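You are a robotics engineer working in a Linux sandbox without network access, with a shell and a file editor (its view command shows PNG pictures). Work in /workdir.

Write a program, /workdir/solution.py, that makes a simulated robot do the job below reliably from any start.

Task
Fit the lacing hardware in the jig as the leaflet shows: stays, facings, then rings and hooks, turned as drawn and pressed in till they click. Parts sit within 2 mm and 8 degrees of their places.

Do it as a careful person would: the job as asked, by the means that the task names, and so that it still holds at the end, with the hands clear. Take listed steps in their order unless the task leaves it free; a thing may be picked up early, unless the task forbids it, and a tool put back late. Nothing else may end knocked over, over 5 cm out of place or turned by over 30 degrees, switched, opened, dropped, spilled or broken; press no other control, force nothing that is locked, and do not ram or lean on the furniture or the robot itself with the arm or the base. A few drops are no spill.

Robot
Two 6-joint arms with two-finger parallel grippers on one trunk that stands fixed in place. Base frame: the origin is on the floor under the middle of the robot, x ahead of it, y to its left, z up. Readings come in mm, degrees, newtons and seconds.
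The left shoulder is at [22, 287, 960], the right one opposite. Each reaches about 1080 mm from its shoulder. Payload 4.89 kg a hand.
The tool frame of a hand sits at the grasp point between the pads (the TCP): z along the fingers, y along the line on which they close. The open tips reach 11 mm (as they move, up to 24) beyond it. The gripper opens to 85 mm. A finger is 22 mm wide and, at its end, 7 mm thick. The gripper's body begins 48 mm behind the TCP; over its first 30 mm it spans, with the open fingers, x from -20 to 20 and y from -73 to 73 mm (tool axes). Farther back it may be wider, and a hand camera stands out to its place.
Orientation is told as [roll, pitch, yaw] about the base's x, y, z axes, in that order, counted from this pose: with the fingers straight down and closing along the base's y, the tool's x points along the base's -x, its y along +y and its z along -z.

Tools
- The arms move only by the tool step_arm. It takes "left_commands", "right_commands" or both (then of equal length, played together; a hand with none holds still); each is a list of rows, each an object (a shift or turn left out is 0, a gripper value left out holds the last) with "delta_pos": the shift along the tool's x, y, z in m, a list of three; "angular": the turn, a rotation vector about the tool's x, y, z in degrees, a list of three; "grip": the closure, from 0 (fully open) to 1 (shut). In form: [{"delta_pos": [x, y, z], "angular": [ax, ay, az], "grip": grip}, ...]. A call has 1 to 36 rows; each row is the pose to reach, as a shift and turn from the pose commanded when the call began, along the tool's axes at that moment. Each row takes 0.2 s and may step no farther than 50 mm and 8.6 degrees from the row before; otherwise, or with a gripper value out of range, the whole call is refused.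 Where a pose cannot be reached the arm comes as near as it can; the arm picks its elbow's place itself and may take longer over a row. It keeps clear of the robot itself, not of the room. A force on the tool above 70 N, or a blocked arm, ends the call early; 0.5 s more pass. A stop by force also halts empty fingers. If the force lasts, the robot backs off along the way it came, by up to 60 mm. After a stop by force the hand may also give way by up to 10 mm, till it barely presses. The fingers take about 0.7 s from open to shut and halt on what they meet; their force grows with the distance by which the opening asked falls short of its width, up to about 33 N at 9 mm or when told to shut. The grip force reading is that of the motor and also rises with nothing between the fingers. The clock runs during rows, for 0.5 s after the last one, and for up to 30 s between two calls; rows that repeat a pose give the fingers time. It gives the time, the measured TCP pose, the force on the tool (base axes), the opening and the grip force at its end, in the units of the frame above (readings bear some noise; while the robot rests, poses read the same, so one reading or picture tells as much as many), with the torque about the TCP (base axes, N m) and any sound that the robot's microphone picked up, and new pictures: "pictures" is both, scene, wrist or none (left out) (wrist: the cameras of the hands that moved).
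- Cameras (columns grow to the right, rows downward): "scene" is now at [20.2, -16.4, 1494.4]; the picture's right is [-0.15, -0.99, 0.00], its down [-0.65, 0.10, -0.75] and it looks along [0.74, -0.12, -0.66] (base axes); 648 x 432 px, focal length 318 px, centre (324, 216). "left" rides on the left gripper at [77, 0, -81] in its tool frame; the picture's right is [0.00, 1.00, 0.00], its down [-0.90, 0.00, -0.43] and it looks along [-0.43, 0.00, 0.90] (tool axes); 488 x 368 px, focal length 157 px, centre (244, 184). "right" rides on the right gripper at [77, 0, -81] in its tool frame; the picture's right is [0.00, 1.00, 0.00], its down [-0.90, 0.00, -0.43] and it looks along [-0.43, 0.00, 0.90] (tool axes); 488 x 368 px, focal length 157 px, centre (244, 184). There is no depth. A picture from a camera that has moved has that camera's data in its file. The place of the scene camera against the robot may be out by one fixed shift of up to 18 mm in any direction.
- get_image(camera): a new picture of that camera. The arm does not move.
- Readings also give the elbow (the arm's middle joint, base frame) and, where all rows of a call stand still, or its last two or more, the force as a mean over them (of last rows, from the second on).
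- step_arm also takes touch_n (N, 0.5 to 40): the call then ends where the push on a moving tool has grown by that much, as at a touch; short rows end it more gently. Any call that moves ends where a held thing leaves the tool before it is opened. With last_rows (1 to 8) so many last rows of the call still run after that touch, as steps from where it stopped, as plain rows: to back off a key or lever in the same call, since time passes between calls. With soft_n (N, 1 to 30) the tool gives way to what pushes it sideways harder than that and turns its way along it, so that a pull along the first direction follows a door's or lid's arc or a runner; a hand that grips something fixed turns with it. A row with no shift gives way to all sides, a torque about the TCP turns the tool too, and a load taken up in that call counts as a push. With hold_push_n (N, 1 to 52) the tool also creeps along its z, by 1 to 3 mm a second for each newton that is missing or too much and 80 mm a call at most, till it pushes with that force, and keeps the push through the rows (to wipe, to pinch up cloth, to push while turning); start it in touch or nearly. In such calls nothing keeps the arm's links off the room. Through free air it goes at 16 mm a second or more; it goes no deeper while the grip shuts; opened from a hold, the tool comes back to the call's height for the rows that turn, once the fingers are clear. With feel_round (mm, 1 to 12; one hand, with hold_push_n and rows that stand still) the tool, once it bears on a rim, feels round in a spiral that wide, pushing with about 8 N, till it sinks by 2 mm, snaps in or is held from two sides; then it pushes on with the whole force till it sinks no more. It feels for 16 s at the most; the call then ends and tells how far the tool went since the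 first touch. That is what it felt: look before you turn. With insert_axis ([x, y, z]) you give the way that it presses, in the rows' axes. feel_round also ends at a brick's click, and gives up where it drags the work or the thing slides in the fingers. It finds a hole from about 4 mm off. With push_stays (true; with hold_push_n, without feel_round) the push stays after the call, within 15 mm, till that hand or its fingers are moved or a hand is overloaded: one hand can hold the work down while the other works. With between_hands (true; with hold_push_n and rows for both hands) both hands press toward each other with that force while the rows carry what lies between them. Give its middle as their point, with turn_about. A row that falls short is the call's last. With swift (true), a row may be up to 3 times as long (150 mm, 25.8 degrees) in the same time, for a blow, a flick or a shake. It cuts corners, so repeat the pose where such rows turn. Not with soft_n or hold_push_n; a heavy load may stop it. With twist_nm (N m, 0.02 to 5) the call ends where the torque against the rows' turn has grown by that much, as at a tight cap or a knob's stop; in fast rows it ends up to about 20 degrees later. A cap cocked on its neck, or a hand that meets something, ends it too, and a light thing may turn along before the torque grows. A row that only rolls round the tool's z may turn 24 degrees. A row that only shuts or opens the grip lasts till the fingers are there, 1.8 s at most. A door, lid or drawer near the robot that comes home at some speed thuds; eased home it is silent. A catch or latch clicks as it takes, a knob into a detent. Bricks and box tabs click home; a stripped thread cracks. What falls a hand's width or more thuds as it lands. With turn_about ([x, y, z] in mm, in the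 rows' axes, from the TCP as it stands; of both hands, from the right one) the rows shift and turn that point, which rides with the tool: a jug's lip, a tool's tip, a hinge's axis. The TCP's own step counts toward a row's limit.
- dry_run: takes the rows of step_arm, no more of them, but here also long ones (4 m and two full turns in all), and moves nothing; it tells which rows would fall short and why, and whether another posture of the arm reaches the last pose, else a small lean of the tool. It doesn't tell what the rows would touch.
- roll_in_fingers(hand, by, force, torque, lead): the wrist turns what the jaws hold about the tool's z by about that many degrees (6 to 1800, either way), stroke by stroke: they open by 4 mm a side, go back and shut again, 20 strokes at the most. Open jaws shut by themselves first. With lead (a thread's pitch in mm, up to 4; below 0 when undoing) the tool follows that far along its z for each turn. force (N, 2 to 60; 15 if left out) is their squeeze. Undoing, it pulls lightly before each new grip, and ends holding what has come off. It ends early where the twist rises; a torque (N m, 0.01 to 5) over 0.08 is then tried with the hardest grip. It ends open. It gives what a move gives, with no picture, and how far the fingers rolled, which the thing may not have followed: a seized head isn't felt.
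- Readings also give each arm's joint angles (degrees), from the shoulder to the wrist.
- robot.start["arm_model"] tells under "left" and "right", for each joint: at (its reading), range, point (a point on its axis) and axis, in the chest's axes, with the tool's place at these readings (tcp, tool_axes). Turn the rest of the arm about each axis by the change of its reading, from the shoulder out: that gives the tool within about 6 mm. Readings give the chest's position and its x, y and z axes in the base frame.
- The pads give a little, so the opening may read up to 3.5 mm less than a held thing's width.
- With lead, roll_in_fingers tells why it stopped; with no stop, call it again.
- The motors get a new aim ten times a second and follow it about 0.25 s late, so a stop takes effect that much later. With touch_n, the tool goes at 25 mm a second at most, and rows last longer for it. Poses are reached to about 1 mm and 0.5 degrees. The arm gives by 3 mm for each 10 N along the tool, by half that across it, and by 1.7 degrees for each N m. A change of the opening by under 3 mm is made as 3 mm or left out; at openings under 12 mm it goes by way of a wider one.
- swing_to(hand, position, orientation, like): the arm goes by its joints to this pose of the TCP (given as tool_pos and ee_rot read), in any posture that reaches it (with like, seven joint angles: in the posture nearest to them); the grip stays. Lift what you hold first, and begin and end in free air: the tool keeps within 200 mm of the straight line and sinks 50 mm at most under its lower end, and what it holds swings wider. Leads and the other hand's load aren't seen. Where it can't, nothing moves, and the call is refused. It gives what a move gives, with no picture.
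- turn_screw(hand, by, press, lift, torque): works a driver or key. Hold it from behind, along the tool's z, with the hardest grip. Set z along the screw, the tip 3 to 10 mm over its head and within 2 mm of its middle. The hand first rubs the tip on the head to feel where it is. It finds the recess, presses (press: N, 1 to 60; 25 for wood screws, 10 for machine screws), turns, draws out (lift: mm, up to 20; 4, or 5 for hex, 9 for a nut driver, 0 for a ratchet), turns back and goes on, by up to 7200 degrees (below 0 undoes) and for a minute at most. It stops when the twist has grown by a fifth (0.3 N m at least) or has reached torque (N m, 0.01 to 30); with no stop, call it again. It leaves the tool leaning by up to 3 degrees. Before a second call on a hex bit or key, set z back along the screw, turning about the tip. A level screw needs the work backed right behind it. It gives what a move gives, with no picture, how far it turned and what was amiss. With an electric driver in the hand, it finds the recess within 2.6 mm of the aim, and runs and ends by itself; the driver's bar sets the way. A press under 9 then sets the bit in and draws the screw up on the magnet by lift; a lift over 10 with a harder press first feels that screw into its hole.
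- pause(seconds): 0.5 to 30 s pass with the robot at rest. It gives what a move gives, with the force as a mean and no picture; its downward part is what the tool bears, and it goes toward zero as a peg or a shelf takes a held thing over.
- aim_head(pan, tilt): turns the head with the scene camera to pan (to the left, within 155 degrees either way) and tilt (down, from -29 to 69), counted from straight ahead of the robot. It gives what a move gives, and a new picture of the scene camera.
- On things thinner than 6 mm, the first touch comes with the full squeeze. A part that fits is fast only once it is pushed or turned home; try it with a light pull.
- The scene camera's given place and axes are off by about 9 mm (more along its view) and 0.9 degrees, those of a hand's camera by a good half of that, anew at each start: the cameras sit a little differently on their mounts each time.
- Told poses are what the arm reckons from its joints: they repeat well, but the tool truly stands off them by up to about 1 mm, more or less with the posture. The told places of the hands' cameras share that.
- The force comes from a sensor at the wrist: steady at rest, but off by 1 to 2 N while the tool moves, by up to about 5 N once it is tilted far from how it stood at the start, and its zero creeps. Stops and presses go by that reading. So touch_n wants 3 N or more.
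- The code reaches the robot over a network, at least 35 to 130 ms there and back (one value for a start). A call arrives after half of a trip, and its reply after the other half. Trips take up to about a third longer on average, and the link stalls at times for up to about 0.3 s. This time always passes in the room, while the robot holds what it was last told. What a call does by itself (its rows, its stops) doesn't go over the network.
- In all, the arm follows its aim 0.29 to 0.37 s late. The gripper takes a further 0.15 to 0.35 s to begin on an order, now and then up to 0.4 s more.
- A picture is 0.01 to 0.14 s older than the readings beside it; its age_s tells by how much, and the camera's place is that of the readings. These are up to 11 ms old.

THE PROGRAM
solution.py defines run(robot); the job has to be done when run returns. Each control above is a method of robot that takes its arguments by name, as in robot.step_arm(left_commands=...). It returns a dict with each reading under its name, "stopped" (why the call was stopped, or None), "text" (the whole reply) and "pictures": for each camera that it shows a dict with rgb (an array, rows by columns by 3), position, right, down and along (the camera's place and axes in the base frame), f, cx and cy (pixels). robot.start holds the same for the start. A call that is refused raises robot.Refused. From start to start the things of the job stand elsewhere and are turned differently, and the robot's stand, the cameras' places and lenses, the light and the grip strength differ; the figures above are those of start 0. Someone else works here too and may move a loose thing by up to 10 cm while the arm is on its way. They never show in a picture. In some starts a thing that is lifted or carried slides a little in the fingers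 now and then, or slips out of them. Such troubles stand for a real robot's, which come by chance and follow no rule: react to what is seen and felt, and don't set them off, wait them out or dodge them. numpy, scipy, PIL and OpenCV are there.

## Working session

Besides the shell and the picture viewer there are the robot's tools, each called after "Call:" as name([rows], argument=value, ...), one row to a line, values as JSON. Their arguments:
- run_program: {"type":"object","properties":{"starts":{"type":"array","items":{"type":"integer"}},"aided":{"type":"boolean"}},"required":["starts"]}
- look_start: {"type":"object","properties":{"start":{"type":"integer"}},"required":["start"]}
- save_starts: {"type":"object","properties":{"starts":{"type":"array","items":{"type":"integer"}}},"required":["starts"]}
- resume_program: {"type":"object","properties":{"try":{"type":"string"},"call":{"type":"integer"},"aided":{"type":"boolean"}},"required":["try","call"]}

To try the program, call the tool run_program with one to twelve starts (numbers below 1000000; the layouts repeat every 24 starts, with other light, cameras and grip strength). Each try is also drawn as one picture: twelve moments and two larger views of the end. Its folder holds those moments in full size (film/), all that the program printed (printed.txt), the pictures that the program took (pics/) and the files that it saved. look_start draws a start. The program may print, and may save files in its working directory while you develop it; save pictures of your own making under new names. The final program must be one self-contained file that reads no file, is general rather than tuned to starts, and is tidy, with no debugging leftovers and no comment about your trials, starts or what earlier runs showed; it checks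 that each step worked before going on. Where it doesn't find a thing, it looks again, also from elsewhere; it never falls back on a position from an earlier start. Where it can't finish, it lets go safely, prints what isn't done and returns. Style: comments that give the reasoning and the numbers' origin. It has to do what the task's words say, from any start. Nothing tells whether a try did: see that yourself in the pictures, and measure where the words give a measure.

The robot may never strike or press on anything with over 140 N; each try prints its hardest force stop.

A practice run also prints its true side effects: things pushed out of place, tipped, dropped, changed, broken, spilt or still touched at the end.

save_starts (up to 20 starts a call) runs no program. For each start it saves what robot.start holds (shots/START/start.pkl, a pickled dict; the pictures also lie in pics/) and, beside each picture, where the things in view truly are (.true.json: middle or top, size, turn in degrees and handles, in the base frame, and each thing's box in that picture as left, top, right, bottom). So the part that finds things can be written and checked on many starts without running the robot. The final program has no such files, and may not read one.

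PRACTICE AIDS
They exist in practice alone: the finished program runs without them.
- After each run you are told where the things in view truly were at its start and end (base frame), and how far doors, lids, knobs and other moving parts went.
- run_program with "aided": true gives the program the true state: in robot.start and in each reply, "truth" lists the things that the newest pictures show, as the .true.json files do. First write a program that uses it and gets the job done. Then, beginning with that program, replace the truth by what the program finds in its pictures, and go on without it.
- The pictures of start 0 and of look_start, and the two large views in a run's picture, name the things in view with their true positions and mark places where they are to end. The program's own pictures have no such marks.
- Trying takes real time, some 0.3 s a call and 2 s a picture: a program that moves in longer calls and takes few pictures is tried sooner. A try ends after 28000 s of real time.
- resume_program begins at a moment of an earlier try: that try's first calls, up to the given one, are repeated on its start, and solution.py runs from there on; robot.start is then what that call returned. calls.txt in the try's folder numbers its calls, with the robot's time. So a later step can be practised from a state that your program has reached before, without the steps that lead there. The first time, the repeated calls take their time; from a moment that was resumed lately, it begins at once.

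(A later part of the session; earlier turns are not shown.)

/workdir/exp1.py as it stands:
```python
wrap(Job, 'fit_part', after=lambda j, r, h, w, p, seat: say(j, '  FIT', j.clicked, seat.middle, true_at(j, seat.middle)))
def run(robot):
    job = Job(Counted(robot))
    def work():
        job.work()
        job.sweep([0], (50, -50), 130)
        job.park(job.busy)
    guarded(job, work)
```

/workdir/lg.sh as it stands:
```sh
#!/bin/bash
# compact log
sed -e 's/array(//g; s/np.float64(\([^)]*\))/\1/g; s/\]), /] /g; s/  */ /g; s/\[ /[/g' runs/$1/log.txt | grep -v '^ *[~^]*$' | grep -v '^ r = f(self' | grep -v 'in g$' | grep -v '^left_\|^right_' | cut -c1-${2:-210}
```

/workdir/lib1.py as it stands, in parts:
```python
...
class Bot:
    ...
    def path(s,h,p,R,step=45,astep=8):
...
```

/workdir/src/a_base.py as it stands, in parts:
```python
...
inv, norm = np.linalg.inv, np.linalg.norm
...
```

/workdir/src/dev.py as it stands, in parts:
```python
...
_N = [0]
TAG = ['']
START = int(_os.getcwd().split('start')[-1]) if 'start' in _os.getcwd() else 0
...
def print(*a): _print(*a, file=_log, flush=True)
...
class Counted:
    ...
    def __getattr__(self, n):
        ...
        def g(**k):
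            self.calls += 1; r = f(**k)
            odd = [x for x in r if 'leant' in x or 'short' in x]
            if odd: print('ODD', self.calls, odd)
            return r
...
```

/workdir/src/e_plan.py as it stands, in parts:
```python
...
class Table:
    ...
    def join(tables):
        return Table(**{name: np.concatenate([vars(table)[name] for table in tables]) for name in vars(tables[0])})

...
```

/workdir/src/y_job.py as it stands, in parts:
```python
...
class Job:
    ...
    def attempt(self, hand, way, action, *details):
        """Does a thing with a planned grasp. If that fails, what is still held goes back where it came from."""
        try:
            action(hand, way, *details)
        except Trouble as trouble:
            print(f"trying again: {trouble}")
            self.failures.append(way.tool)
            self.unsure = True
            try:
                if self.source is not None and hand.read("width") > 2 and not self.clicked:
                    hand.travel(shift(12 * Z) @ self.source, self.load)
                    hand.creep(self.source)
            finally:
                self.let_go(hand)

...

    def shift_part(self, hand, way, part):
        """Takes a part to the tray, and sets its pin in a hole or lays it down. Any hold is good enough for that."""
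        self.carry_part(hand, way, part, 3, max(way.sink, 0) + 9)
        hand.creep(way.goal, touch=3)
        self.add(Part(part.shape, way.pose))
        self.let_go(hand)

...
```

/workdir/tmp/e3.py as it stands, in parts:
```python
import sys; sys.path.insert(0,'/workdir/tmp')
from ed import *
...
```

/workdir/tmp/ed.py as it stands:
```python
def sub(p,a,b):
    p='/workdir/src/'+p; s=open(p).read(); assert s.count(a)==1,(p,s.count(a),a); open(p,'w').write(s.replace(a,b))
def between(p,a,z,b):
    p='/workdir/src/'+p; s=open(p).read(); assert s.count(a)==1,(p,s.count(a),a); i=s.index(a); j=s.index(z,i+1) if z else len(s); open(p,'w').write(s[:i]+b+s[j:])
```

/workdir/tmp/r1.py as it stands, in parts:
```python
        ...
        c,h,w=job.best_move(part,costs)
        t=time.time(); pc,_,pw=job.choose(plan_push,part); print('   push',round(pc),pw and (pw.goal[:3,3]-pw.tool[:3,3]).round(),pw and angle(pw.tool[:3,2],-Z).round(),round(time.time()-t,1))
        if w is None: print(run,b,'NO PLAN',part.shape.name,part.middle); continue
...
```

```bash
cd /workdir; sed -i 's/pw and /pw is not None and /g; s/round(pc)/np.round(pc)/' tmp/r1.py; time PYTHONPATH=$PYTHONPATH:. python3 tmp/r1.py > tmp/r1.out; grep 'FAIL\|NO PLAN' tmp/r1.out; grep -c 'push inf' tmp/r1.out; echo; head -30 tmp/r1.out; tail -1 tmp/r1.out
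```

```text
3 NO LOOK FAIL left [ 112.47 -152.62    5.37] 0 [ -68.67 -236.18   21.04] 56
0

   push 59.0 [-9. 16.  0.] 0.0 1.3
2 r rin [ -21. -201.   18.] t0 c23 k1 pick0 p0 l0 19/360 28/113 7/70 18/95 28/360 15/113
   push 7.0 [-5. 17.  0.] 0.0 0.7
2 r rin [-98. -44.   8.] t6 c38 k1 pick9 p5 l1 27/360 21/77 33/69 16/79 20/360 12/89
   push -46.0 [ 0. 18.  0.] 20.0 0.7
2 r rin [ 112. -153.    5.] t61 c100 k2 pick30 p-80 l21 20/360 6/67 28/67 26/84 31/360 23/84
   push 1.0 [ 9. 16.  0.] 20.0 0.7
2 r rin [102. -51.   8.] t6 c29 k1 pick1 p5 l1 23/360 8/74 14/63 9/73 19/360 9/80
   push -25.0 [  0. -18.   0.] 0.0 0.7
2 r bla [  70. -301.   15.] t101 c116 k2 pick0 p55 l96 18/360 14/108 11/59 13/86 20/360 16/108
   push -51.0 [  9. -16.   0.] 0.0 0.4
2 r sil [96. 26. 15.] t105 c117 k2 pick30 p-10 l89 26/360 29/94 22/70 8/103 23/360 25/103
   push 8.0 [18.  0.  0.] 0.0 0.6
2 r rin [  32. -305.    8.] t7 c46 k1 pick4 p5 l1 17/360 10/69 11/64 36/95 19/360 34/95
   push -43.0 [16. -9.  0.] 0.0 0.6
2 r rin [-111. -324.    5.] t61 c34 k0 pick2 p60 l1 18/360 17/66 18/58 24/91 20/360 23/91
   push -6.0 [18.  0.  0.] 0.0 0.5
2 r bla [ -44. -135.   15.] t101 c119 k2 pick0 p55 l76 20/360 25/93 25/68 27/86 19/360 28/93
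   push -56.0 [18.  0.  0.] 0.0 0.6
2 r rin [ -36. -335.    9.] t178 c104 k1 pick60 p55 l66 16/360 10/102 29/63 19/120 18/360 14/120
   push -50.0 [13. 13.  0.] 20.0 0.5
2 r sil [ 142. -164.    9.] t115 c96 k1 pick45 p-5 l65 23/360 34/83 12/59 30/80 24/360 11/83
   push 5.0 [ 0. 18.  0.] 0.0 0.6
2 r rin [ 109. -274.    6.] t12 c58 k2 pick15 p-5 l8 19/360 7/69 10/65 8/81 18/360 10/81
   push -55.0 [ 0. 18.  0.] 0.0 0.6
2 r sil [-100.   64.   14.] t115 c69 k0 pick17 p-80 l20 25/360 9/72 24/57 14/100 30/360 14/100
   push 14.0 [ -5. -17.   0.] 40.0 0.6
2 r sil [-107. -202.    5.] t52 c74 k0 pick15 p-10 l27 19/360 11/80 12/60 8/74 18/360 8/79
   push 9.0 [ 0. 18.  0.] 20.0 0.5
2 r sil [-106. -245.    7.] t115 c107 k2 pick0 p60 l62 24/360 24/67 14/57 14/75 18/360 15/75
0 558
real	1m42.031s
user	1m57.965s
sys	0m1.103s
```

```bash
cd /workdir; python3 - <<'EOF'
import sys; sys.path.insert(0,'/workdir/tmp')
from ed import *
sub('dev.py',"            odd = [x","            if r.get('time', 0) > LIMIT[0]: raise RuntimeError('time limit')\n            odd = [x")
sub('dev.py',"TAG = ['']","TAG = ['']; LIMIT = [3000]")
EOF
./mk.sh exp1.py; cat > st.py <<'EOF'
"""One line per handling step of a run: python3 st.py 019_start0 [from_time]"""
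import sys,re
def lines(run):
    for l in open(f'/workdir/runs/{run}/log.txt'):
        l=re.sub(r'array\(|np.float64','',l.rstrip()); l=re.sub(r' +',' ',l).replace('[ ','[').replace(']),',']'); yield l
def r(s): return ','.join(f'{float(x):.0f}' for x in re.findall(r'-?\d+\.?\d*',s))
out=[]; t0=float(sys.argv[2]) if len(sys.argv)>2 else 0; t=0
for l in lines(sys.argv[1]):
    m=re.match(r'\[(\d+) v(\d+) c(\d+)\] *(.*)',l)
    if m: t,v,c,b=int(m[1]),m[2],m[3],m[4]
    if t<t0: continue
    if not m:
        if l.startswith(('trying','END','ODD','MISS','no ','<run','Type','Value','Runt','Index','Attr','Name')): out.append('\n !'+l.replace('trying again: ','')[:90])
        continue
    if b.startswith('inspect'):
        k=re.match(r'inspect \[(.*?)\] -> (\w+) (?:\[(.*?)\] yaw (\S+) t(\d+)( HOLE)?)? ?\((.*?)\) (.*)',b)
        if not k: out.append('\n?'+b[:60]); continue
        if k[2]=='None': out.append(f'\n{t} v{v} none@{r(k[1])}'+(' TRUE '+k[8][:40] if len(k[8])>4 else '')); continue
        T=re.findall(r"'(\w+)', \[(.*?)\] (\S+), (\d+)",k[8]); e=''
        if T:
            import numpy as np
            P=np.array(k[3].split(),float); n,p,y,tl=min(T,key=lambda x:np.linalg.norm(np.array(x[1].split(','),float)-P))
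            d=np.linalg.norm(np.array(p.split(','),float)-P)
            if n.replace('bra','rin')!=k[2] or d>2 or abs(int(tl)-int(k[5]))>8 or (int(tl)<40 and abs((float(y)-float(k[4])+180)%360-180)>5): e=f' WRONG({n} {r(p)} y{y} t{tl})'
        out.append(f'\n{t} v{v} {k[2]}@{r(k[3])} t{k[5]}{"H" if k[6] else ""}{e}')
    elif b.startswith('DO'):
        w=b.split(); d=dict(zip(w[3::2],w[4::2]))
        if w[1]=='shift_part': out.append(f" {w[2][0]} k{d['kind']} {d['pick']}>{d['pitch']} l{float(d['lean']):.0f}{'A' if d['aimed']=='1' else ''} c{float(d['cost']):.0f} w{d['width']}")
        else: out.append(f" {w[1]} {w[2][0]} {d['pick']}"+(f" l{d['lean']}" if 'lean' in d else ''))
    elif b.startswith('took'): out.append('/'+b.split()[1])
    elif b.startswith('FIT'):
        T=re.findall(r"'(\w+)', \[(.*?)\] (\S+), (\d+)",b); out.append(' OK' if 'True' in b else ' NOCLICK')
    elif b.startswith('press') and b.split(')')[1].split()[0].isdigit(): out.append(' feel')
    elif b.startswith('PRESSED'): out.append(' '+b)
    elif b.startswith('ROUND'): out.append(f'\n{t} round '+b[6:].replace('0. 0. 0. 0. 0. 0.','')[:60])
    elif b.startswith('SURVEY'): out.append(f'\n{t} '+b[:9])
    elif b.startswith('strip'): out.append(f'\n{t} '+' '.join(b.split()[1:3])[:11])
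print(''.join(out))
EOF
python3 st.py 018_start3 400 | head -20
```

```text
Traceback (most recent call last):
  File "/workdir/st.py", line 29, in <module>
    else: out.append(f" {w[1]} {w[2][0]} {d['pick']}"+(f" l{d['lean']}" if 'lean' in d else ''))
                                          ~^^^^^^^^
KeyError: 'pick'
```

Call:
run_program(starts=[0,1,2,3,4,6,8,9], aided=true)

```text
start 0: the program ran to its end; ended at 2052 s after 660 calls; force stops 0; side effects: none; picture: runs/019_start0/film.png
truly, at the start (base frame, mm): white backing stay middle [698.0, 121.0, 777.0], turned -90.0 degrees; leather facing middle [649.0, 121.0, 777.0], turned -90.0 degrees; white backing stay middle [766.0, 121.0, 777.0], turned 90.0 degrees; leather facing middle [815.0, 121.0, 777.0], turned 90.0 degrees; brass lace ring middle [634.0, -164.0, 768.0], turned -49.0 degrees; brass lace ring middle [621.0, -444.0, 765.0], turned 170.0 degrees; brass lace ring middle [834.0, -171.0, 768.0], turned 78.0 degrees; brass lace ring middle [712.0, -321.0, 778.0], turned -90.0 degrees; brass lace ring middle [695.0, -455.0, 768.0], turned -80.0 degrees; brass lace ring middle [840.0, -394.0, 767.0], turned 97.0 degrees; silver speed hook middle [626.0, -364.0, 767.0], turned 152.0 degrees; silver speed hook middle [625.0, -322.0, 767.0], turned 174.0 degrees; silver speed hook middle [751.0, -393.0, 779.0], turned -90.0 degrees; silver speed hook middle [848.0, -335.0, 769.0], turned -47.0 degrees; silver speed hook middle [632.0, -55.0, 774.0], turned 96.0 degrees; black locking hook middle [688.0, -255.0, 775.0], turned 26.0 degrees
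truly, at the end (base frame, mm): white backing stay middle [690.0, -121.0, 785.0], turned -90.0 degrees; leather facing middle [690.0, -121.0, 788.0], turned -90.0 degrees; white backing stay middle [776.0, -121.0, 785.0], turned 90.0 degrees; leather facing middle [776.0, -121.0, 788.0], turned 90.0 degrees; brass lace ring middle [709.0, -108.0, 789.0], turned -89.0 degrees; brass lace ring middle [758.0, -108.0, 789.0], turned 90.0 degrees; brass lace ring middle [709.0, -60.0, 789.0], turned -90.0 degrees; brass lace ring middle [758.0, -84.0, 789.0], turned 90.0 degrees; brass lace ring middle [709.0, -36.0, 789.0], turned -88.0 degrees; brass lace ring middle [758.0, -36.0, 789.0], turned 91.0 degrees; brass lace ring middle [709.0, -84.0, 789.0], turned -90.0 degrees; brass lace ring middle [758.0, -60.0, 789.0], turned 92.0 degrees; silver speed hook middle [768.0, -180.0, 790.0], turned 91.0 degrees; silver speed hook middle [765.0, -156.0, 790.0], turned 89.0 degrees; silver speed hook middle [772.0, -204.0, 790.0], turned 90.0 degrees; black locking hook middle [764.0, -132.0, 791.0], turned 90.0 degrees
truly, parts that move: boot tongue turns from 0 (shut) to 75 (open) degrees: -0 at the start, -0 to -0 on the way, -0 at the end; detector switch slides from 0 (shut) to 16 (open) mm: 0 at the start, 0 to 0 on the way, 0 at the end; count key slides from 0 (shut) to 6 (open) mm: -0 at the start, -0 to -0 on the way, -0 at the end; zero key slides from 0 (shut) to 6 (open) mm: -0 at the start, -0 to -0 on the way, -0 at the end
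END fitted 16 laid 4 sim 2052 real 2853 cpu 158 mem 281

start 1: the program ran to its end; ended at 2654 s after 822 calls; force stops 0; side effects: none; picture: runs/019_start1/film.png
truly, at the start (base frame, mm): white backing stay middle [798.0, 271.0, 777.0], turned -90.0 degrees; leather facing middle [749.0, 271.0, 777.0], turned -90.0 degrees; white backing stay middle [866.0, 271.0, 777.0], turned 90.0 degrees; leather facing middle [915.0, 271.0, 777.0], turned 90.0 degrees; brass lace ring middle [869.0, -114.0, 778.0], turned -177.0 degrees; brass lace ring middle [812.0, -268.0, 776.0], turned 32.0 degrees; brass lace ring middle [767.0, -243.0, 778.0], turned -90.0 degrees; brass lace ring middle [812.0, -135.0, 778.0], turned -90.0 degrees; brass lace ring middle [711.0, 14.0, 765.0], turned 111.0 degrees; brass lace ring middle [950.0, -237.0, 765.0], turned -10.0 degrees; brass lace ring middle [955.0, -191.0, 765.0], turned -54.0 degrees; silver speed hook middle [721.0, -69.0, 766.0], turned -47.0 degrees; silver speed hook middle [712.0, -255.0, 768.0], turned -159.0 degrees; silver speed hook middle [920.0, -288.0, 769.0], turned -85.0 degrees; silver speed hook middle [735.0, -312.0, 766.0], turned -84.0 degrees; black locking hook middle [710.0, 61.0, 768.0], turned 178.0 degrees
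truly, at the end (base frame, mm): white backing stay middle [790.0, 29.0, 785.0], turned -90.0 degrees; leather facing middle [790.0, 29.0, 788.0], turned -90.0 degrees; white backing stay middle [875.0, 29.0, 785.0], turned 90.0 degrees; leather facing middle [875.0, 29.0, 788.0], turned 90.0 degrees; brass lace ring middle [857.0, 90.0, 789.0], turned 91.0 degrees; brass lace ring middle [808.0, 90.0, 789.0], turned -89.0 degrees; brass lace ring middle [857.0, 114.0, 789.0], turned 90.0 degrees; brass lace ring middle [808.0, 114.0, 789.0], turned -91.0 degrees; brass lace ring middle [857.0, 66.0, 789.0], turned 90.0 degrees; brass lace ring middle [857.0, 42.0, 789.0], turned 90.0 degrees; brass lace ring middle [808.0, 66.0, 789.0], turned -90.0 degrees; silver speed hook middle [865.0, -6.0, 790.0], turned 89.0 degrees; silver speed hook middle [798.0, -30.0, 790.0], turned -89.0 degrees; silver speed hook middle [868.0, -30.0, 790.0], turned 91.0 degrees; black locking hook middle [864.0, 18.0, 791.0], turned 88.0 degrees
truly, parts that move: boot tongue turns from 0 (shut) to 75 (open) degrees: -0 at the start, -0 to -0 on the way, -0 at the end; detector switch slides from 0 (shut) to 16 (open) mm: 0 at the start, 0 to 0 on the way, 0 at the end; zero key slides from 0 (shut) to 6 (open) mm: -0 at the start, -0 to -0 on the way, -0 at the end; count key slides from 0 (shut) to 6 (open) mm: -0 at the start, -0 to -0 on the way, -0 at the end; boot tongue turns from 0 (shut) to 75 (open) degrees: -0 at the start, -0 to -0 on the way, -0 at the end; boot tongue turns from 0 (shut) to 75 (open) degrees: -0 at the start, -0 to -0 on the way, -0 at the end; boot tongue turns from 0 (shut) to 73 (open) degrees: -0 at the start, -0 to -0 on the way, -0 at the end
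END fitted 16 laid 4 sim 2654 real 3327 cpu 234 mem 280

start 2: the program ran to its end; ended at 2491 s after 765 calls; force stops 0; side effects: none; picture: runs/019_start2/film.png
truly, at the start (base frame, mm): white backing stay middle [648.0, 321.0, 777.0], turned -90.0 degrees; leather facing middle [599.0, 321.0, 777.0], turned -90.0 degrees; white backing stay middle [716.0, 321.0, 777.0], turned 90.0 degrees; leather facing middle [765.0, 321.0, 777.0], turned 90.0 degrees; brass lace ring middle [561.0, -100.0, 768.0], turned -57.0 degrees; brass lace ring middle [621.0, -236.0, 765.0], turned 54.0 degrees; brass lace ring middle [617.0, -157.0, 778.0], turned -90.0 degrees; brass lace ring middle [617.0, -193.0, 778.0], turned -90.0 degrees; brass lace ring middle [662.0, -85.0, 778.0], turned -90.0 degrees; brass lace ring middle [697.0, -243.0, 765.0], turned 97.0 degrees; brass lace ring middle [662.0, -157.0, 778.0], turned -90.0 degrees; brass lace ring middle [662.0, -193.0, 778.0], turned -90.0 degrees; silver speed hook middle [700.0, -121.0, 779.0], turned -90.0 degrees; silver speed hook middle [570.0, -161.0, 766.0], turned 83.0 degrees; silver speed hook middle [766.0, -57.0, 774.0], turned -99.0 degrees; black locking hook middle [577.0, -236.0, 767.0], turned 88.0 degrees
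truly, at the end (base frame, mm): leather facing middle [640.0, 79.0, 788.0], turned -90.0 degrees; leather facing middle [725.0, 79.0, 788.0], turned 90.0 degrees; silver speed hook middle [648.0, 20.0, 790.0], turned -90.0 degrees; silver speed hook middle [722.0, -4.0, 790.0], turned 89.0 degrees; silver speed hook middle [651.0, 44.0, 790.0], turned -91.0 degrees; black locking hook middle [652.0, 68.0, 791.0], turned -90.0 degrees; hardware kit board middle [682.0, 105.0, 769.0], turned -90.0 degrees; setting jig middle [683.0, 80.0, 778.0], turned -90.0 degrees; boot tongue middle [914.0, 67.0, 868.0], turned to -0.0 degrees (shut 0.0, open 75.0); boot upper middle [919.0, 69.0, 827.0], turned -86.0 degrees; leaflet middle [680.0, 660.0, 893.0], turned -90.0 degrees
truly, parts that move: boot tongue turns from 0 (shut) to 75 (open) degrees: -0 at the start, -0 to -0 on the way, -0 at the end; count key slides from 0 (shut) to 6 (open) mm: -0 at the start, -0 to -0 on the way, -0 at the end; detector switch slides from 0 (shut) to 16 (open) mm: 0 at the start, 0 to 0 on the way, 0 at the end; zero key slides from 0 (shut) to 6 (open) mm: -0 at the start, -0 to -0 on the way, -0 at the end; boot tongue turns from 0 (shut) to 75 (open) degrees: -0 at the start, -0 to -0 on the way, -0 at the end; boot tongue turns from 0 (shut) to 73 (open) degrees: -0 at the start, -0 to -0 on the way, -0 at the end; boot tongue turns from 0 (shut) to 75 (open) degrees: -0 at the start, -0 to -0 on the way, -0 at the end
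END fitted 15 laid 4 sim 2491 real 3149 cpu 207 mem 276

start 3: the program ran to its end; ended at 2862 s after 867 calls; force stops 0; side effects: none; picture: runs/019_start3/film.png
truly, at the start (base frame, mm): white backing stay middle [648.0, 171.0, 777.0], turned -90.0 degrees; leather facing middle [599.0, 171.0, 777.0], turned -90.0 degrees; white backing stay middle [716.0, 171.0, 777.0], turned 90.0 degrees; leather facing middle [765.0, 171.0, 777.0], turned 90.0 degrees; brass lace ring middle [550.0, -321.0, 766.0], turned 63.0 degrees; brass lace ring middle [617.0, -307.0, 778.0], turned -90.0 degrees; brass lace ring middle [575.0, -39.0, 768.0], turned -7.0 degrees; brass lace ring middle [765.0, -395.0, 769.0], turned 45.0 degrees; brass lace ring middle [567.0, -126.0, 765.0], turned 64.0 degrees; brass lace ring middle [571.0, -257.0, 765.0], turned -23.0 degrees; silver speed hook middle [674.0, -205.0, 774.0], turned -34.0 degrees; silver speed hook middle [705.0, -403.0, 766.0], turned 145.0 degrees; silver speed hook middle [624.0, -398.0, 766.0], turned -37.0 degrees; black locking hook middle [700.0, -308.0, 780.0], turned 138.0 degrees; black locking hook middle [745.0, -343.0, 780.0], turned -90.0 degrees; setting jig middle [682.0, -70.0, 778.0], turned -90.0 degrees
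truly, at the end (base frame, mm): white backing stay middle [640.0, -71.0, 785.0], turned -90.0 degrees; leather facing middle [640.0, -71.0, 788.0], turned -90.0 degrees; white backing stay middle [725.0, -71.0, 785.0], turned 90.0 degrees; leather facing middle [725.0, -71.0, 788.0], turned 90.0 degrees; brass lace ring middle [707.0, -58.0, 789.0], turned 91.0 degrees; brass lace ring middle [658.0, 14.0, 789.0], turned -89.0 degrees; brass lace ring middle [658.0, -34.0, 789.0], turned -91.0 degrees; brass lace ring middle [658.0, -10.0, 789.0], turned -89.0 degrees; brass lace ring middle [658.0, -58.0, 789.0], turned -90.0 degrees; brass lace ring middle [707.0, -10.0, 789.0], turned 91.0 degrees; silver speed hook middle [650.0, -106.0, 790.0], turned -89.0 degrees; silver speed hook middle [718.0, -130.0, 790.0], turned 90.0 degrees; silver speed hook middle [715.0, -106.0, 790.0], turned 91.0 degrees; silver speed hook middle [643.0, -154.0, 790.0], turned -90.0 degrees; black locking hook middle [651.0, -82.0, 791.0], turned -90.0 degrees; leaflet middle [688.0, 524.0, 893.0], turned -90.0 degrees
truly, parts that move: zero key slides from 0 (shut) to 6 (open) mm: -0 at the start, -0 to -0 on the way, -0 at the end; boot tongue turns from 0 (shut) to 75 (open) degrees: -0 at the start, -0 to -0 on the way, -0 at the end; boot tongue turns from 0 (shut) to 75 (open) degrees: -0 at the start, -0 to -0 on the way, -0 at the end; boot tongue turns from 0 (shut) to 73 (open) degrees: -0 at the start, -0 to -0 on the way, -0 at the end; count key slides from 0 (shut) to 6 (open) mm: -0 at the start, -0 to -0 on the way, -0 at the end; detector switch slides from 0 (shut) to 16 (open) mm: 0 at the start, 0 to 0 on the way, 0 at the end
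END fitted 16 laid 4 sim 2862 real 3573 cpu 276 mem 283

start 4: the program ran to its end; ended at 2544 s after 802 calls; force stops 0; side effects: none; picture: runs/019_start4/film.png
truly, at the start (base frame, mm): white backing stay middle [698.0, 221.0, 777.0], turned -90.0 degrees; leather facing middle [649.0, 221.0, 777.0], turned -90.0 degrees; white backing stay middle [766.0, 221.0, 777.0], turned 90.0 degrees; leather facing middle [815.0, 221.0, 777.0], turned 90.0 degrees; brass lace ring middle [851.0, -278.0, 768.0], turned 133.0 degrees; brass lace ring middle [619.0, -59.0, 765.0], turned -58.0 degrees; brass lace ring middle [667.0, -293.0, 778.0], turned -90.0 degrees; brass lace ring middle [712.0, -185.0, 778.0], turned -90.0 degrees; brass lace ring middle [607.0, -217.0, 765.0], turned 101.0 degrees; brass lace ring middle [819.0, -326.0, 768.0], turned 7.0 degrees; silver speed hook middle [750.0, -185.0, 779.0], turned -90.0 degrees; silver speed hook middle [607.0, -292.0, 766.0], turned -128.0 degrees; silver speed hook middle [688.0, -330.0, 768.0], turned -93.0 degrees; silver speed hook middle [638.0, -155.0, 774.0], turned 68.0 degrees; black locking hook middle [604.0, -13.0, 767.0], turned 109.0 degrees; black locking hook middle [768.0, -337.0, 768.0], turned -61.0 degrees
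truly, at the end (base frame, mm): white backing stay middle [690.0, -21.0, 785.0], turned -90.0 degrees; leather facing middle [690.0, -21.0, 788.0], turned -90.0 degrees; white backing stay middle [775.0, -21.0, 785.0], turned 90.0 degrees; leather facing middle [775.0, -21.0, 788.0], turned 90.0 degrees; brass lace ring middle [708.0, -8.0, 789.0], turned -89.0 degrees; brass lace ring middle [757.0, 40.0, 789.0], turned 92.0 degrees; brass lace ring middle [757.0, -8.0, 789.0], turned 88.0 degrees; brass lace ring middle [757.0, 64.0, 789.0], turned 90.0 degrees; brass lace ring middle [708.0, 16.0, 789.0], turned -91.0 degrees; brass lace ring middle [708.0, 40.0, 789.0], turned -90.0 degrees; brass lace ring middle [757.0, 16.0, 789.0], turned 91.0 degrees; brass lace ring middle [708.0, 64.0, 789.0], turned -89.0 degrees; silver speed hook middle [700.0, -56.0, 790.0], turned -92.0 degrees; silver speed hook middle [772.0, -104.0, 790.0], turned 89.0 degrees; black locking hook middle [702.0, -32.0, 791.0], turned -90.0 degrees; leaflet middle [736.0, 567.0, 893.0], turned -92.0 degrees
truly, parts that move: zero key slides from 0 (shut) to 6 (open) mm: -0 at the start, -0 to -0 on the way, -0 at the end; boot tongue turns from 0 (shut) to 75 (open) degrees: -0 at the start, -0 to -0 on the way, -0 at the end; boot tongue turns from 0 (shut) to 75 (open) degrees: -0 at the start, -0 to -0 on the way, -0 at the end; boot tongue turns from 0 (shut) to 73 (open) degrees: -0 at the start, -0 to -0 on the way, -0 at the end; detector switch slides from 0 (shut) to 16 (open) mm: 0 at the start, 0 to 0 on the way, 0 at the end; count key slides from 0 (shut) to 6 (open) mm: -0 at the start, -0 to -0 on the way, -0 at the end
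END fitted 16 laid 4 sim 2544 real 3254 cpu 195 mem 278

start 6: the program ran to its end; ended at 2195 s after 702 calls; force stops 0; side effects: none; picture: runs/019_start6/film.png
truly, at the start (base frame, mm): white backing stay middle [748.0, 321.0, 777.0], turned -90.0 degrees; leather facing middle [699.0, 321.0, 777.0], turned -90.0 degrees; white backing stay middle [816.0, 321.0, 777.0], turned 90.0 degrees; leather facing middle [865.0, 321.0, 777.0], turned 90.0 degrees; brass lace ring middle [717.0, -85.0, 778.0], turned -90.0 degrees; brass lace ring middle [675.0, -178.0, 767.0], turned -70.0 degrees; brass lace ring middle [671.0, 94.0, 765.0], turned -1.0 degrees; brass lace ring middle [767.0, -244.0, 764.0], turned 168.0 degrees; brass lace ring middle [888.0, -215.0, 767.0], turned 52.0 degrees; brass lace ring middle [833.0, -239.0, 769.0], turned -76.0 degrees; brass lace ring middle [658.0, -35.0, 765.0], turned 174.0 degrees; brass lace ring middle [762.0, -193.0, 778.0], turned -90.0 degrees; silver speed hook middle [676.0, -113.0, 770.0], turned -102.0 degrees; silver speed hook middle [755.0, -121.0, 779.0], turned 83.0 degrees; hardware kit board middle [782.0, 105.0, 769.0], turned -90.0 degrees; setting jig middle [782.0, 80.0, 778.0], turned -90.0 degrees
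truly, at the end (base frame, mm): leather facing middle [740.0, 79.0, 788.0], turned -90.0 degrees; white backing stay middle [825.0, 79.0, 785.0], turned 90.0 degrees; leather facing middle [825.0, 79.0, 788.0], turned 90.0 degrees; brass lace ring middle [758.0, 116.0, 789.0], turned -90.0 degrees; brass lace ring middle [758.0, 165.0, 789.0], turned -89.0 degrees; silver speed hook middle [748.0, 20.0, 790.0], turned -90.0 degrees; black locking hook middle [752.0, 68.0, 791.0], turned -91.0 degrees
truly, parts that move: zero key slides from 0 (shut) to 6 (open) mm: -0 at the start, -0 to -0 on the way, -0 at the end; count key slides from 0 (shut) to 6 (open) mm: -0 at the start, -0 to -0 on the way, -0 at the end; boot tongue turns from 0 (shut) to 75 (open) degrees: -0 at the start, -0 to -0 on the way, -0 at the end; detector switch slides from 0 (shut) to 16 (open) mm: 0 at the start, 0 to 0 on the way, 0 at the end; boot tongue turns from 0 (shut) to 75 (open) degrees: -0 at the start, -0 to -0 on the way, -0 at the end; boot tongue turns from 0 (shut) to 75 (open) degrees: -0 at the start, -0 to -0 on the way, -0 at the end; boot tongue turns from 0 (shut) to 73 (open) degrees: -0 at the start, -0 to -0 on the way, -0 at the end; boot tongue turns from 0 (shut) to 67 (open) degrees: -0 at the start, -0 to -0 on the way, -0 at the end
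END fitted 16 laid 4 sim 2195 real 2969 cpu 146 mem 281

start 8: the program ran to its end; ended at 323 s after 102 calls; force stops 0; side effects: none; picture: runs/019_start8/film.png
truly, at the start (base frame, mm): white backing stay middle [798.0, 321.0, 777.0], turned -90.0 degrees; leather facing middle [749.0, 321.0, 777.0], turned -90.0 degrees; white backing stay middle [866.0, 321.0, 777.0], turned 90.0 degrees; leather facing middle [915.0, 321.0, 777.0], turned 90.0 degrees; brass lace ring middle [771.0, -59.0, 773.0], turned -114.0 degrees; brass lace ring middle [767.0, -121.0, 778.0], turned -90.0 degrees; brass lace ring middle [719.0, -181.0, 765.0], turned -22.0 degrees; brass lace ring middle [759.0, -229.0, 768.0], turned 10.0 degrees; brass lace ring middle [717.0, -67.0, 765.0], turned 82.0 degrees; brass lace ring middle [863.0, -227.0, 768.0], turned 0.0 degrees; brass lace ring middle [812.0, -157.0, 778.0], turned -90.0 degrees; silver speed hook middle [727.0, -138.0, 767.0], turned 167.0 degrees; silver speed hook middle [818.0, -283.0, 766.0], turned -84.0 degrees; silver speed hook middle [850.0, -157.0, 779.0], turned -90.0 degrees; setting jig middle [832.0, 80.0, 778.0], turned -90.0 degrees; hardware kit board middle [832.0, 105.0, 769.0], turned -90.0 degrees
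truly, at the end (base frame, mm): white backing stay middle [789.0, 78.0, 785.0], turned -90.0 degrees; leather facing middle [791.0, 73.0, 789.0], turned -91.0 degrees; white backing stay middle [875.0, 78.0, 785.0], turned 90.0 degrees; leather facing middle [915.0, 321.0, 777.0], turned 90.0 degrees; brass lace ring middle [719.0, -181.0, 765.0], turned -22.0 degrees; brass lace ring middle [759.0, -229.0, 768.0], turned 10.0 degrees; silver speed hook middle [939.0, 210.0, 770.0], turned 75.0 degrees; setting jig middle [832.0, 80.0, 778.0], turned -90.0 degrees; boot tongue middle [1064.0, 67.0, 868.0], turned to -0.0 degrees (shut 0.0, open 75.0); hardware kit board middle [832.0, 105.0, 769.0], turned -90.0 degrees
truly, parts that move: boot tongue turns from 0 (shut) to 75 (open) degrees: -0 at the start, -0 to -0 on the way, -0 at the end; boot tongue turns from 0 (shut) to 73 (open) degrees: -0 at the start, -0 to -0 on the way, -0 at the end; boot tongue turns from 0 (shut) to 75 (open) degrees: -0 at the start, -0 to -0 on the way, -0 at the end; detector switch slides from 0 (shut) to 16 (open) mm: 0 at the start, 0 to 0 on the way, 0 at the end
END fitted 0 laid 2 sim 323 real 454 cpu 89 mem 281

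start 9: the program ran to its end; ended at 2040 s after 617 calls; force stops 0; side effects: none; picture: runs/019_start9/film.png
truly, at the start (base frame, mm): white backing stay middle [798.0, 121.0, 777.0], turned -90.0 degrees; leather facing middle [749.0, 121.0, 777.0], turned -90.0 degrees; white backing stay middle [866.0, 121.0, 777.0], turned 90.0 degrees; leather facing middle [915.0, 121.0, 777.0], turned 90.0 degrees; brass lace ring middle [741.0, -434.0, 764.0], turned 83.0 degrees; brass lace ring middle [767.0, -393.0, 778.0], turned -90.0 degrees; brass lace ring middle [713.0, -204.0, 769.0], turned 142.0 degrees; brass lace ring middle [871.0, -260.0, 773.0], turned 109.0 degrees; brass lace ring middle [812.0, -357.0, 778.0], turned -90.0 degrees; brass lace ring middle [877.0, -443.0, 768.0], turned -130.0 degrees; silver speed hook middle [719.0, -184.0, 768.0], turned -89.0 degrees; silver speed hook middle [718.0, -362.0, 767.0], turned -92.0 degrees; silver speed hook middle [839.0, -442.0, 767.0], turned -73.0 degrees; silver speed hook middle [799.0, -441.0, 767.0], turned -66.0 degrees; black locking hook middle [710.0, -298.0, 767.0], turned 13.0 degrees; setting jig middle [832.0, -120.0, 778.0], turned -90.0 degrees
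truly, at the end (base frame, mm): white backing stay middle [790.0, -121.0, 785.0], turned -90.0 degrees; leather facing middle [790.0, -121.0, 788.0], turned -90.0 degrees; white backing stay middle [876.0, -120.0, 785.0], turned 90.0 degrees; leather facing middle [876.0, -120.0, 788.0], turned 90.0 degrees; brass lace ring middle [858.0, -83.0, 789.0], turned 90.0 degrees; brass lace ring middle [858.0, -60.0, 789.0], turned 91.0 degrees
truly, parts that move: boot tongue turns from 0 (shut) to 75 (open) degrees: -0 at the start, -0 to -0 on the way, -0 at the end; detector switch slides from 0 (shut) to 16 (open) mm: 0 at the start, 0 to 0 on the way, 0 at the end; zero key slides from 0 (shut) to 6 (open) mm: -0 at the start, -0 to -0 on the way, -0 at the end; count key slides from 0 (shut) to 6 (open) mm: -0 at the start, -0 to -0 on the way, -0 at the end; boot tongue turns from 0 (shut) to 73 (open) degrees: -0 at the start, -0 to -0 on the way, -0 at the end; boot tongue turns from 0 (shut) to 75 (open) degrees: -0 at the start, -0 to -0 on the way, -0 at the end; boot tongue turns from 0 (shut) to 73 (open) degrees: -0 at the start, -0 to -0 on the way, -0 at the end; boot tongue turns from 0 (shut) to 75 (open) degrees: -0 at the start, -0 to -0 on the way, -0 at the end
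END fitted 16 laid 4 sim 2040 real 2861 cpu 180 mem 278
```

```bash
cd /workdir; cp -r src tmp/src_backup4; ./lg.sh 019_start8 200 | tail -42; echo; python3 st.py 019_start2 1700
```

```text
[198 v40 c49] took 27.4 at [-0.2 0.4 0. ]
[199 v41 c50] held [-0.5 0.1 -0.1 -0.1 -0.8 0.6]
[206 v42 c53] held [0.1 -0. 0. 0. -0. 0.1]
[216 v42 c55] let go [-32.7 43.9 48. ] F [-0.7, 1.3, 0.1] w 27.4 
[226 v44 c59] strip near stay [0.1 -0.4 -0. ] [-0.3 -0.5 0.7 -0.3 -0.5 0.5] [(-90.0, 0)]
[233 v46 c61] strip far stay [0. 0. 0.] [-8.1 242. -8. -8. 242. -8. ] [(90.0, 0)]
[233 v46 c61] DO carry_strip left pick 0 width 27.6 opening 37.5 cost 4.3
[247 v46 c66] took 27.4 at [-0.2 -0.1 -0.1]
[248 v47 c67] held [-0.4 0.1 -0.1 0. -0.3 0.4]
[255 v48 c70] held [0.3 -0. 0. -0. -0.1 -0.2]
[264 v48 c72] let go [32.9 44. 48. ] F [-1.4, 0.8, 0.0] w 27.4 
[273 v50 c76] strip far stay [0.3 -1.4 0.1] [0.4 -0.5 1.1 0.5 -0.4 0.5] [(90.0, 0)]
[280 v52 c78] strip near facing [0. 0. 0.] [-41.4 241.8 -10. -41.2 241.8 -10. ] [(-90.0, 0)]
[280 v52 c78] DO carry_strip left pick 0 width 27.6 opening 37.5 cost 4.3
[294 v52 c83] took 27.4 at [0.1 0. -0.2]
[295 v53 c84] held [-0.6 -0. 0.1 0.1 0.4 -0.6]
trying again: something slipped out of the left hand
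[302 v53 c87] let go [-32.2 43.9 55.2] F [-0.6, 0.2, 0.6] w 0.0 the held thing left the 
trying again: no camera can get above a place
trying again: no camera can get above a place
trying again: no camera can get above a place
trying again: no camera can get above a place
trying again: no camera can get above a place
trying again: no camera can get above a place
trying again: no camera can get above a place
trying again: no camera can get above a place
trying again: no camera can get above a place
trying again: no camera can get above a place
MISS left [-32.9 40.6 400.2] [-31.6 40.6 427. ] [-0.2 -0.1 0.1] [833.9 55.4 90.8 101.8] [12.6, 56.6, 0.0, 1.1, 57.8, 90.8, 101.8]
trying again: no camera can get above a place
MISS left [-35. 41.6 406. ] [-33.7 41.4 437.2] [-0.2 0. -0. ] [836.3 55.1 90.7 101.8] [12.6, 56.2, 0.0, 1.2, 57.6, 90.7, 101.7]
Traceback (most recent call last):
 File "solution.py", line 1877, in guarded
 try: f()
 File "solution.py", line 1885, in work
 job.work()
 File "solution.py", line 1780, in work
 self.lay(strip)
 File "solution.py", line 1649, in lay
 raise Trouble(f"the {strip.name} does not go into its pocket")
<run_path>.Trouble: the near facing does not go into its pocket
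END fitted 0 laid 2 sim 323 real 454 cpu 89 mem 281


1710 round [0. -0. 0.1 -0.7 -0. -0. ] 14
1802 SURVEY 16
 !no close picture: the left camera cannot get near
 !no close picture: the right camera cannot get near
1802 v184 none@156,-45,7
1825 round [] 15 sil [193.7 -255.2 7.3] yaw 11 t104
1837 v192 sil@195,-255,6 t110 push r 40
1862 v194 sil@195,-256,6 t109 push r 40
1889 v196 sil@194,-256,6 t108 push r 40
1927 v198 sil@195,-256,6 t109 push r 40
1954 v200 sil@195,-257,6 t110 push l 40
2005 v202 sil@195,-257,6 t108 push l 40
2059 v204 sil@194,-257,7 t111 r k0 23>-5 l94 c174 w16.8/16.6
2096 v207 sil@17,-238,26 t111 r k2 15>70 l26A c107 w16.6/16.6
2134 v209 sil@-71,-235,23 t30 PRESSED 5 False
2158 v211 sil@-70,-234,23 t27 r k0 0>30 l3A c42 w16.8/16.6
2201 v213 sil@-27,-236,19 t0H fit r 0 l0/16.6 OK
2278 SURVEY 16
 !no close picture: the left camera cannot get near
 !no close picture: the right camera cannot get near
2278 v233 none@156,-45,6
2298 round [] 15
2392 SURVEY 16
 !no close picture: the left camera cannot get near
 !no close picture: the right camera cannot get near
2392 v267 none@156,-45,7
2415 round [] 15
2471 SURVEY 16
 !no close picture: the left camera cannot get near
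 !no close picture: the right camera cannot get near
2471 v293 none@156,-44,5
2491 round [] 15
 !<run_path>.Trouble: no silver hook could be found and fitted
 !END fitted 15 laid 4 sim 2491 real 3149 cpu 207 mem 276
```

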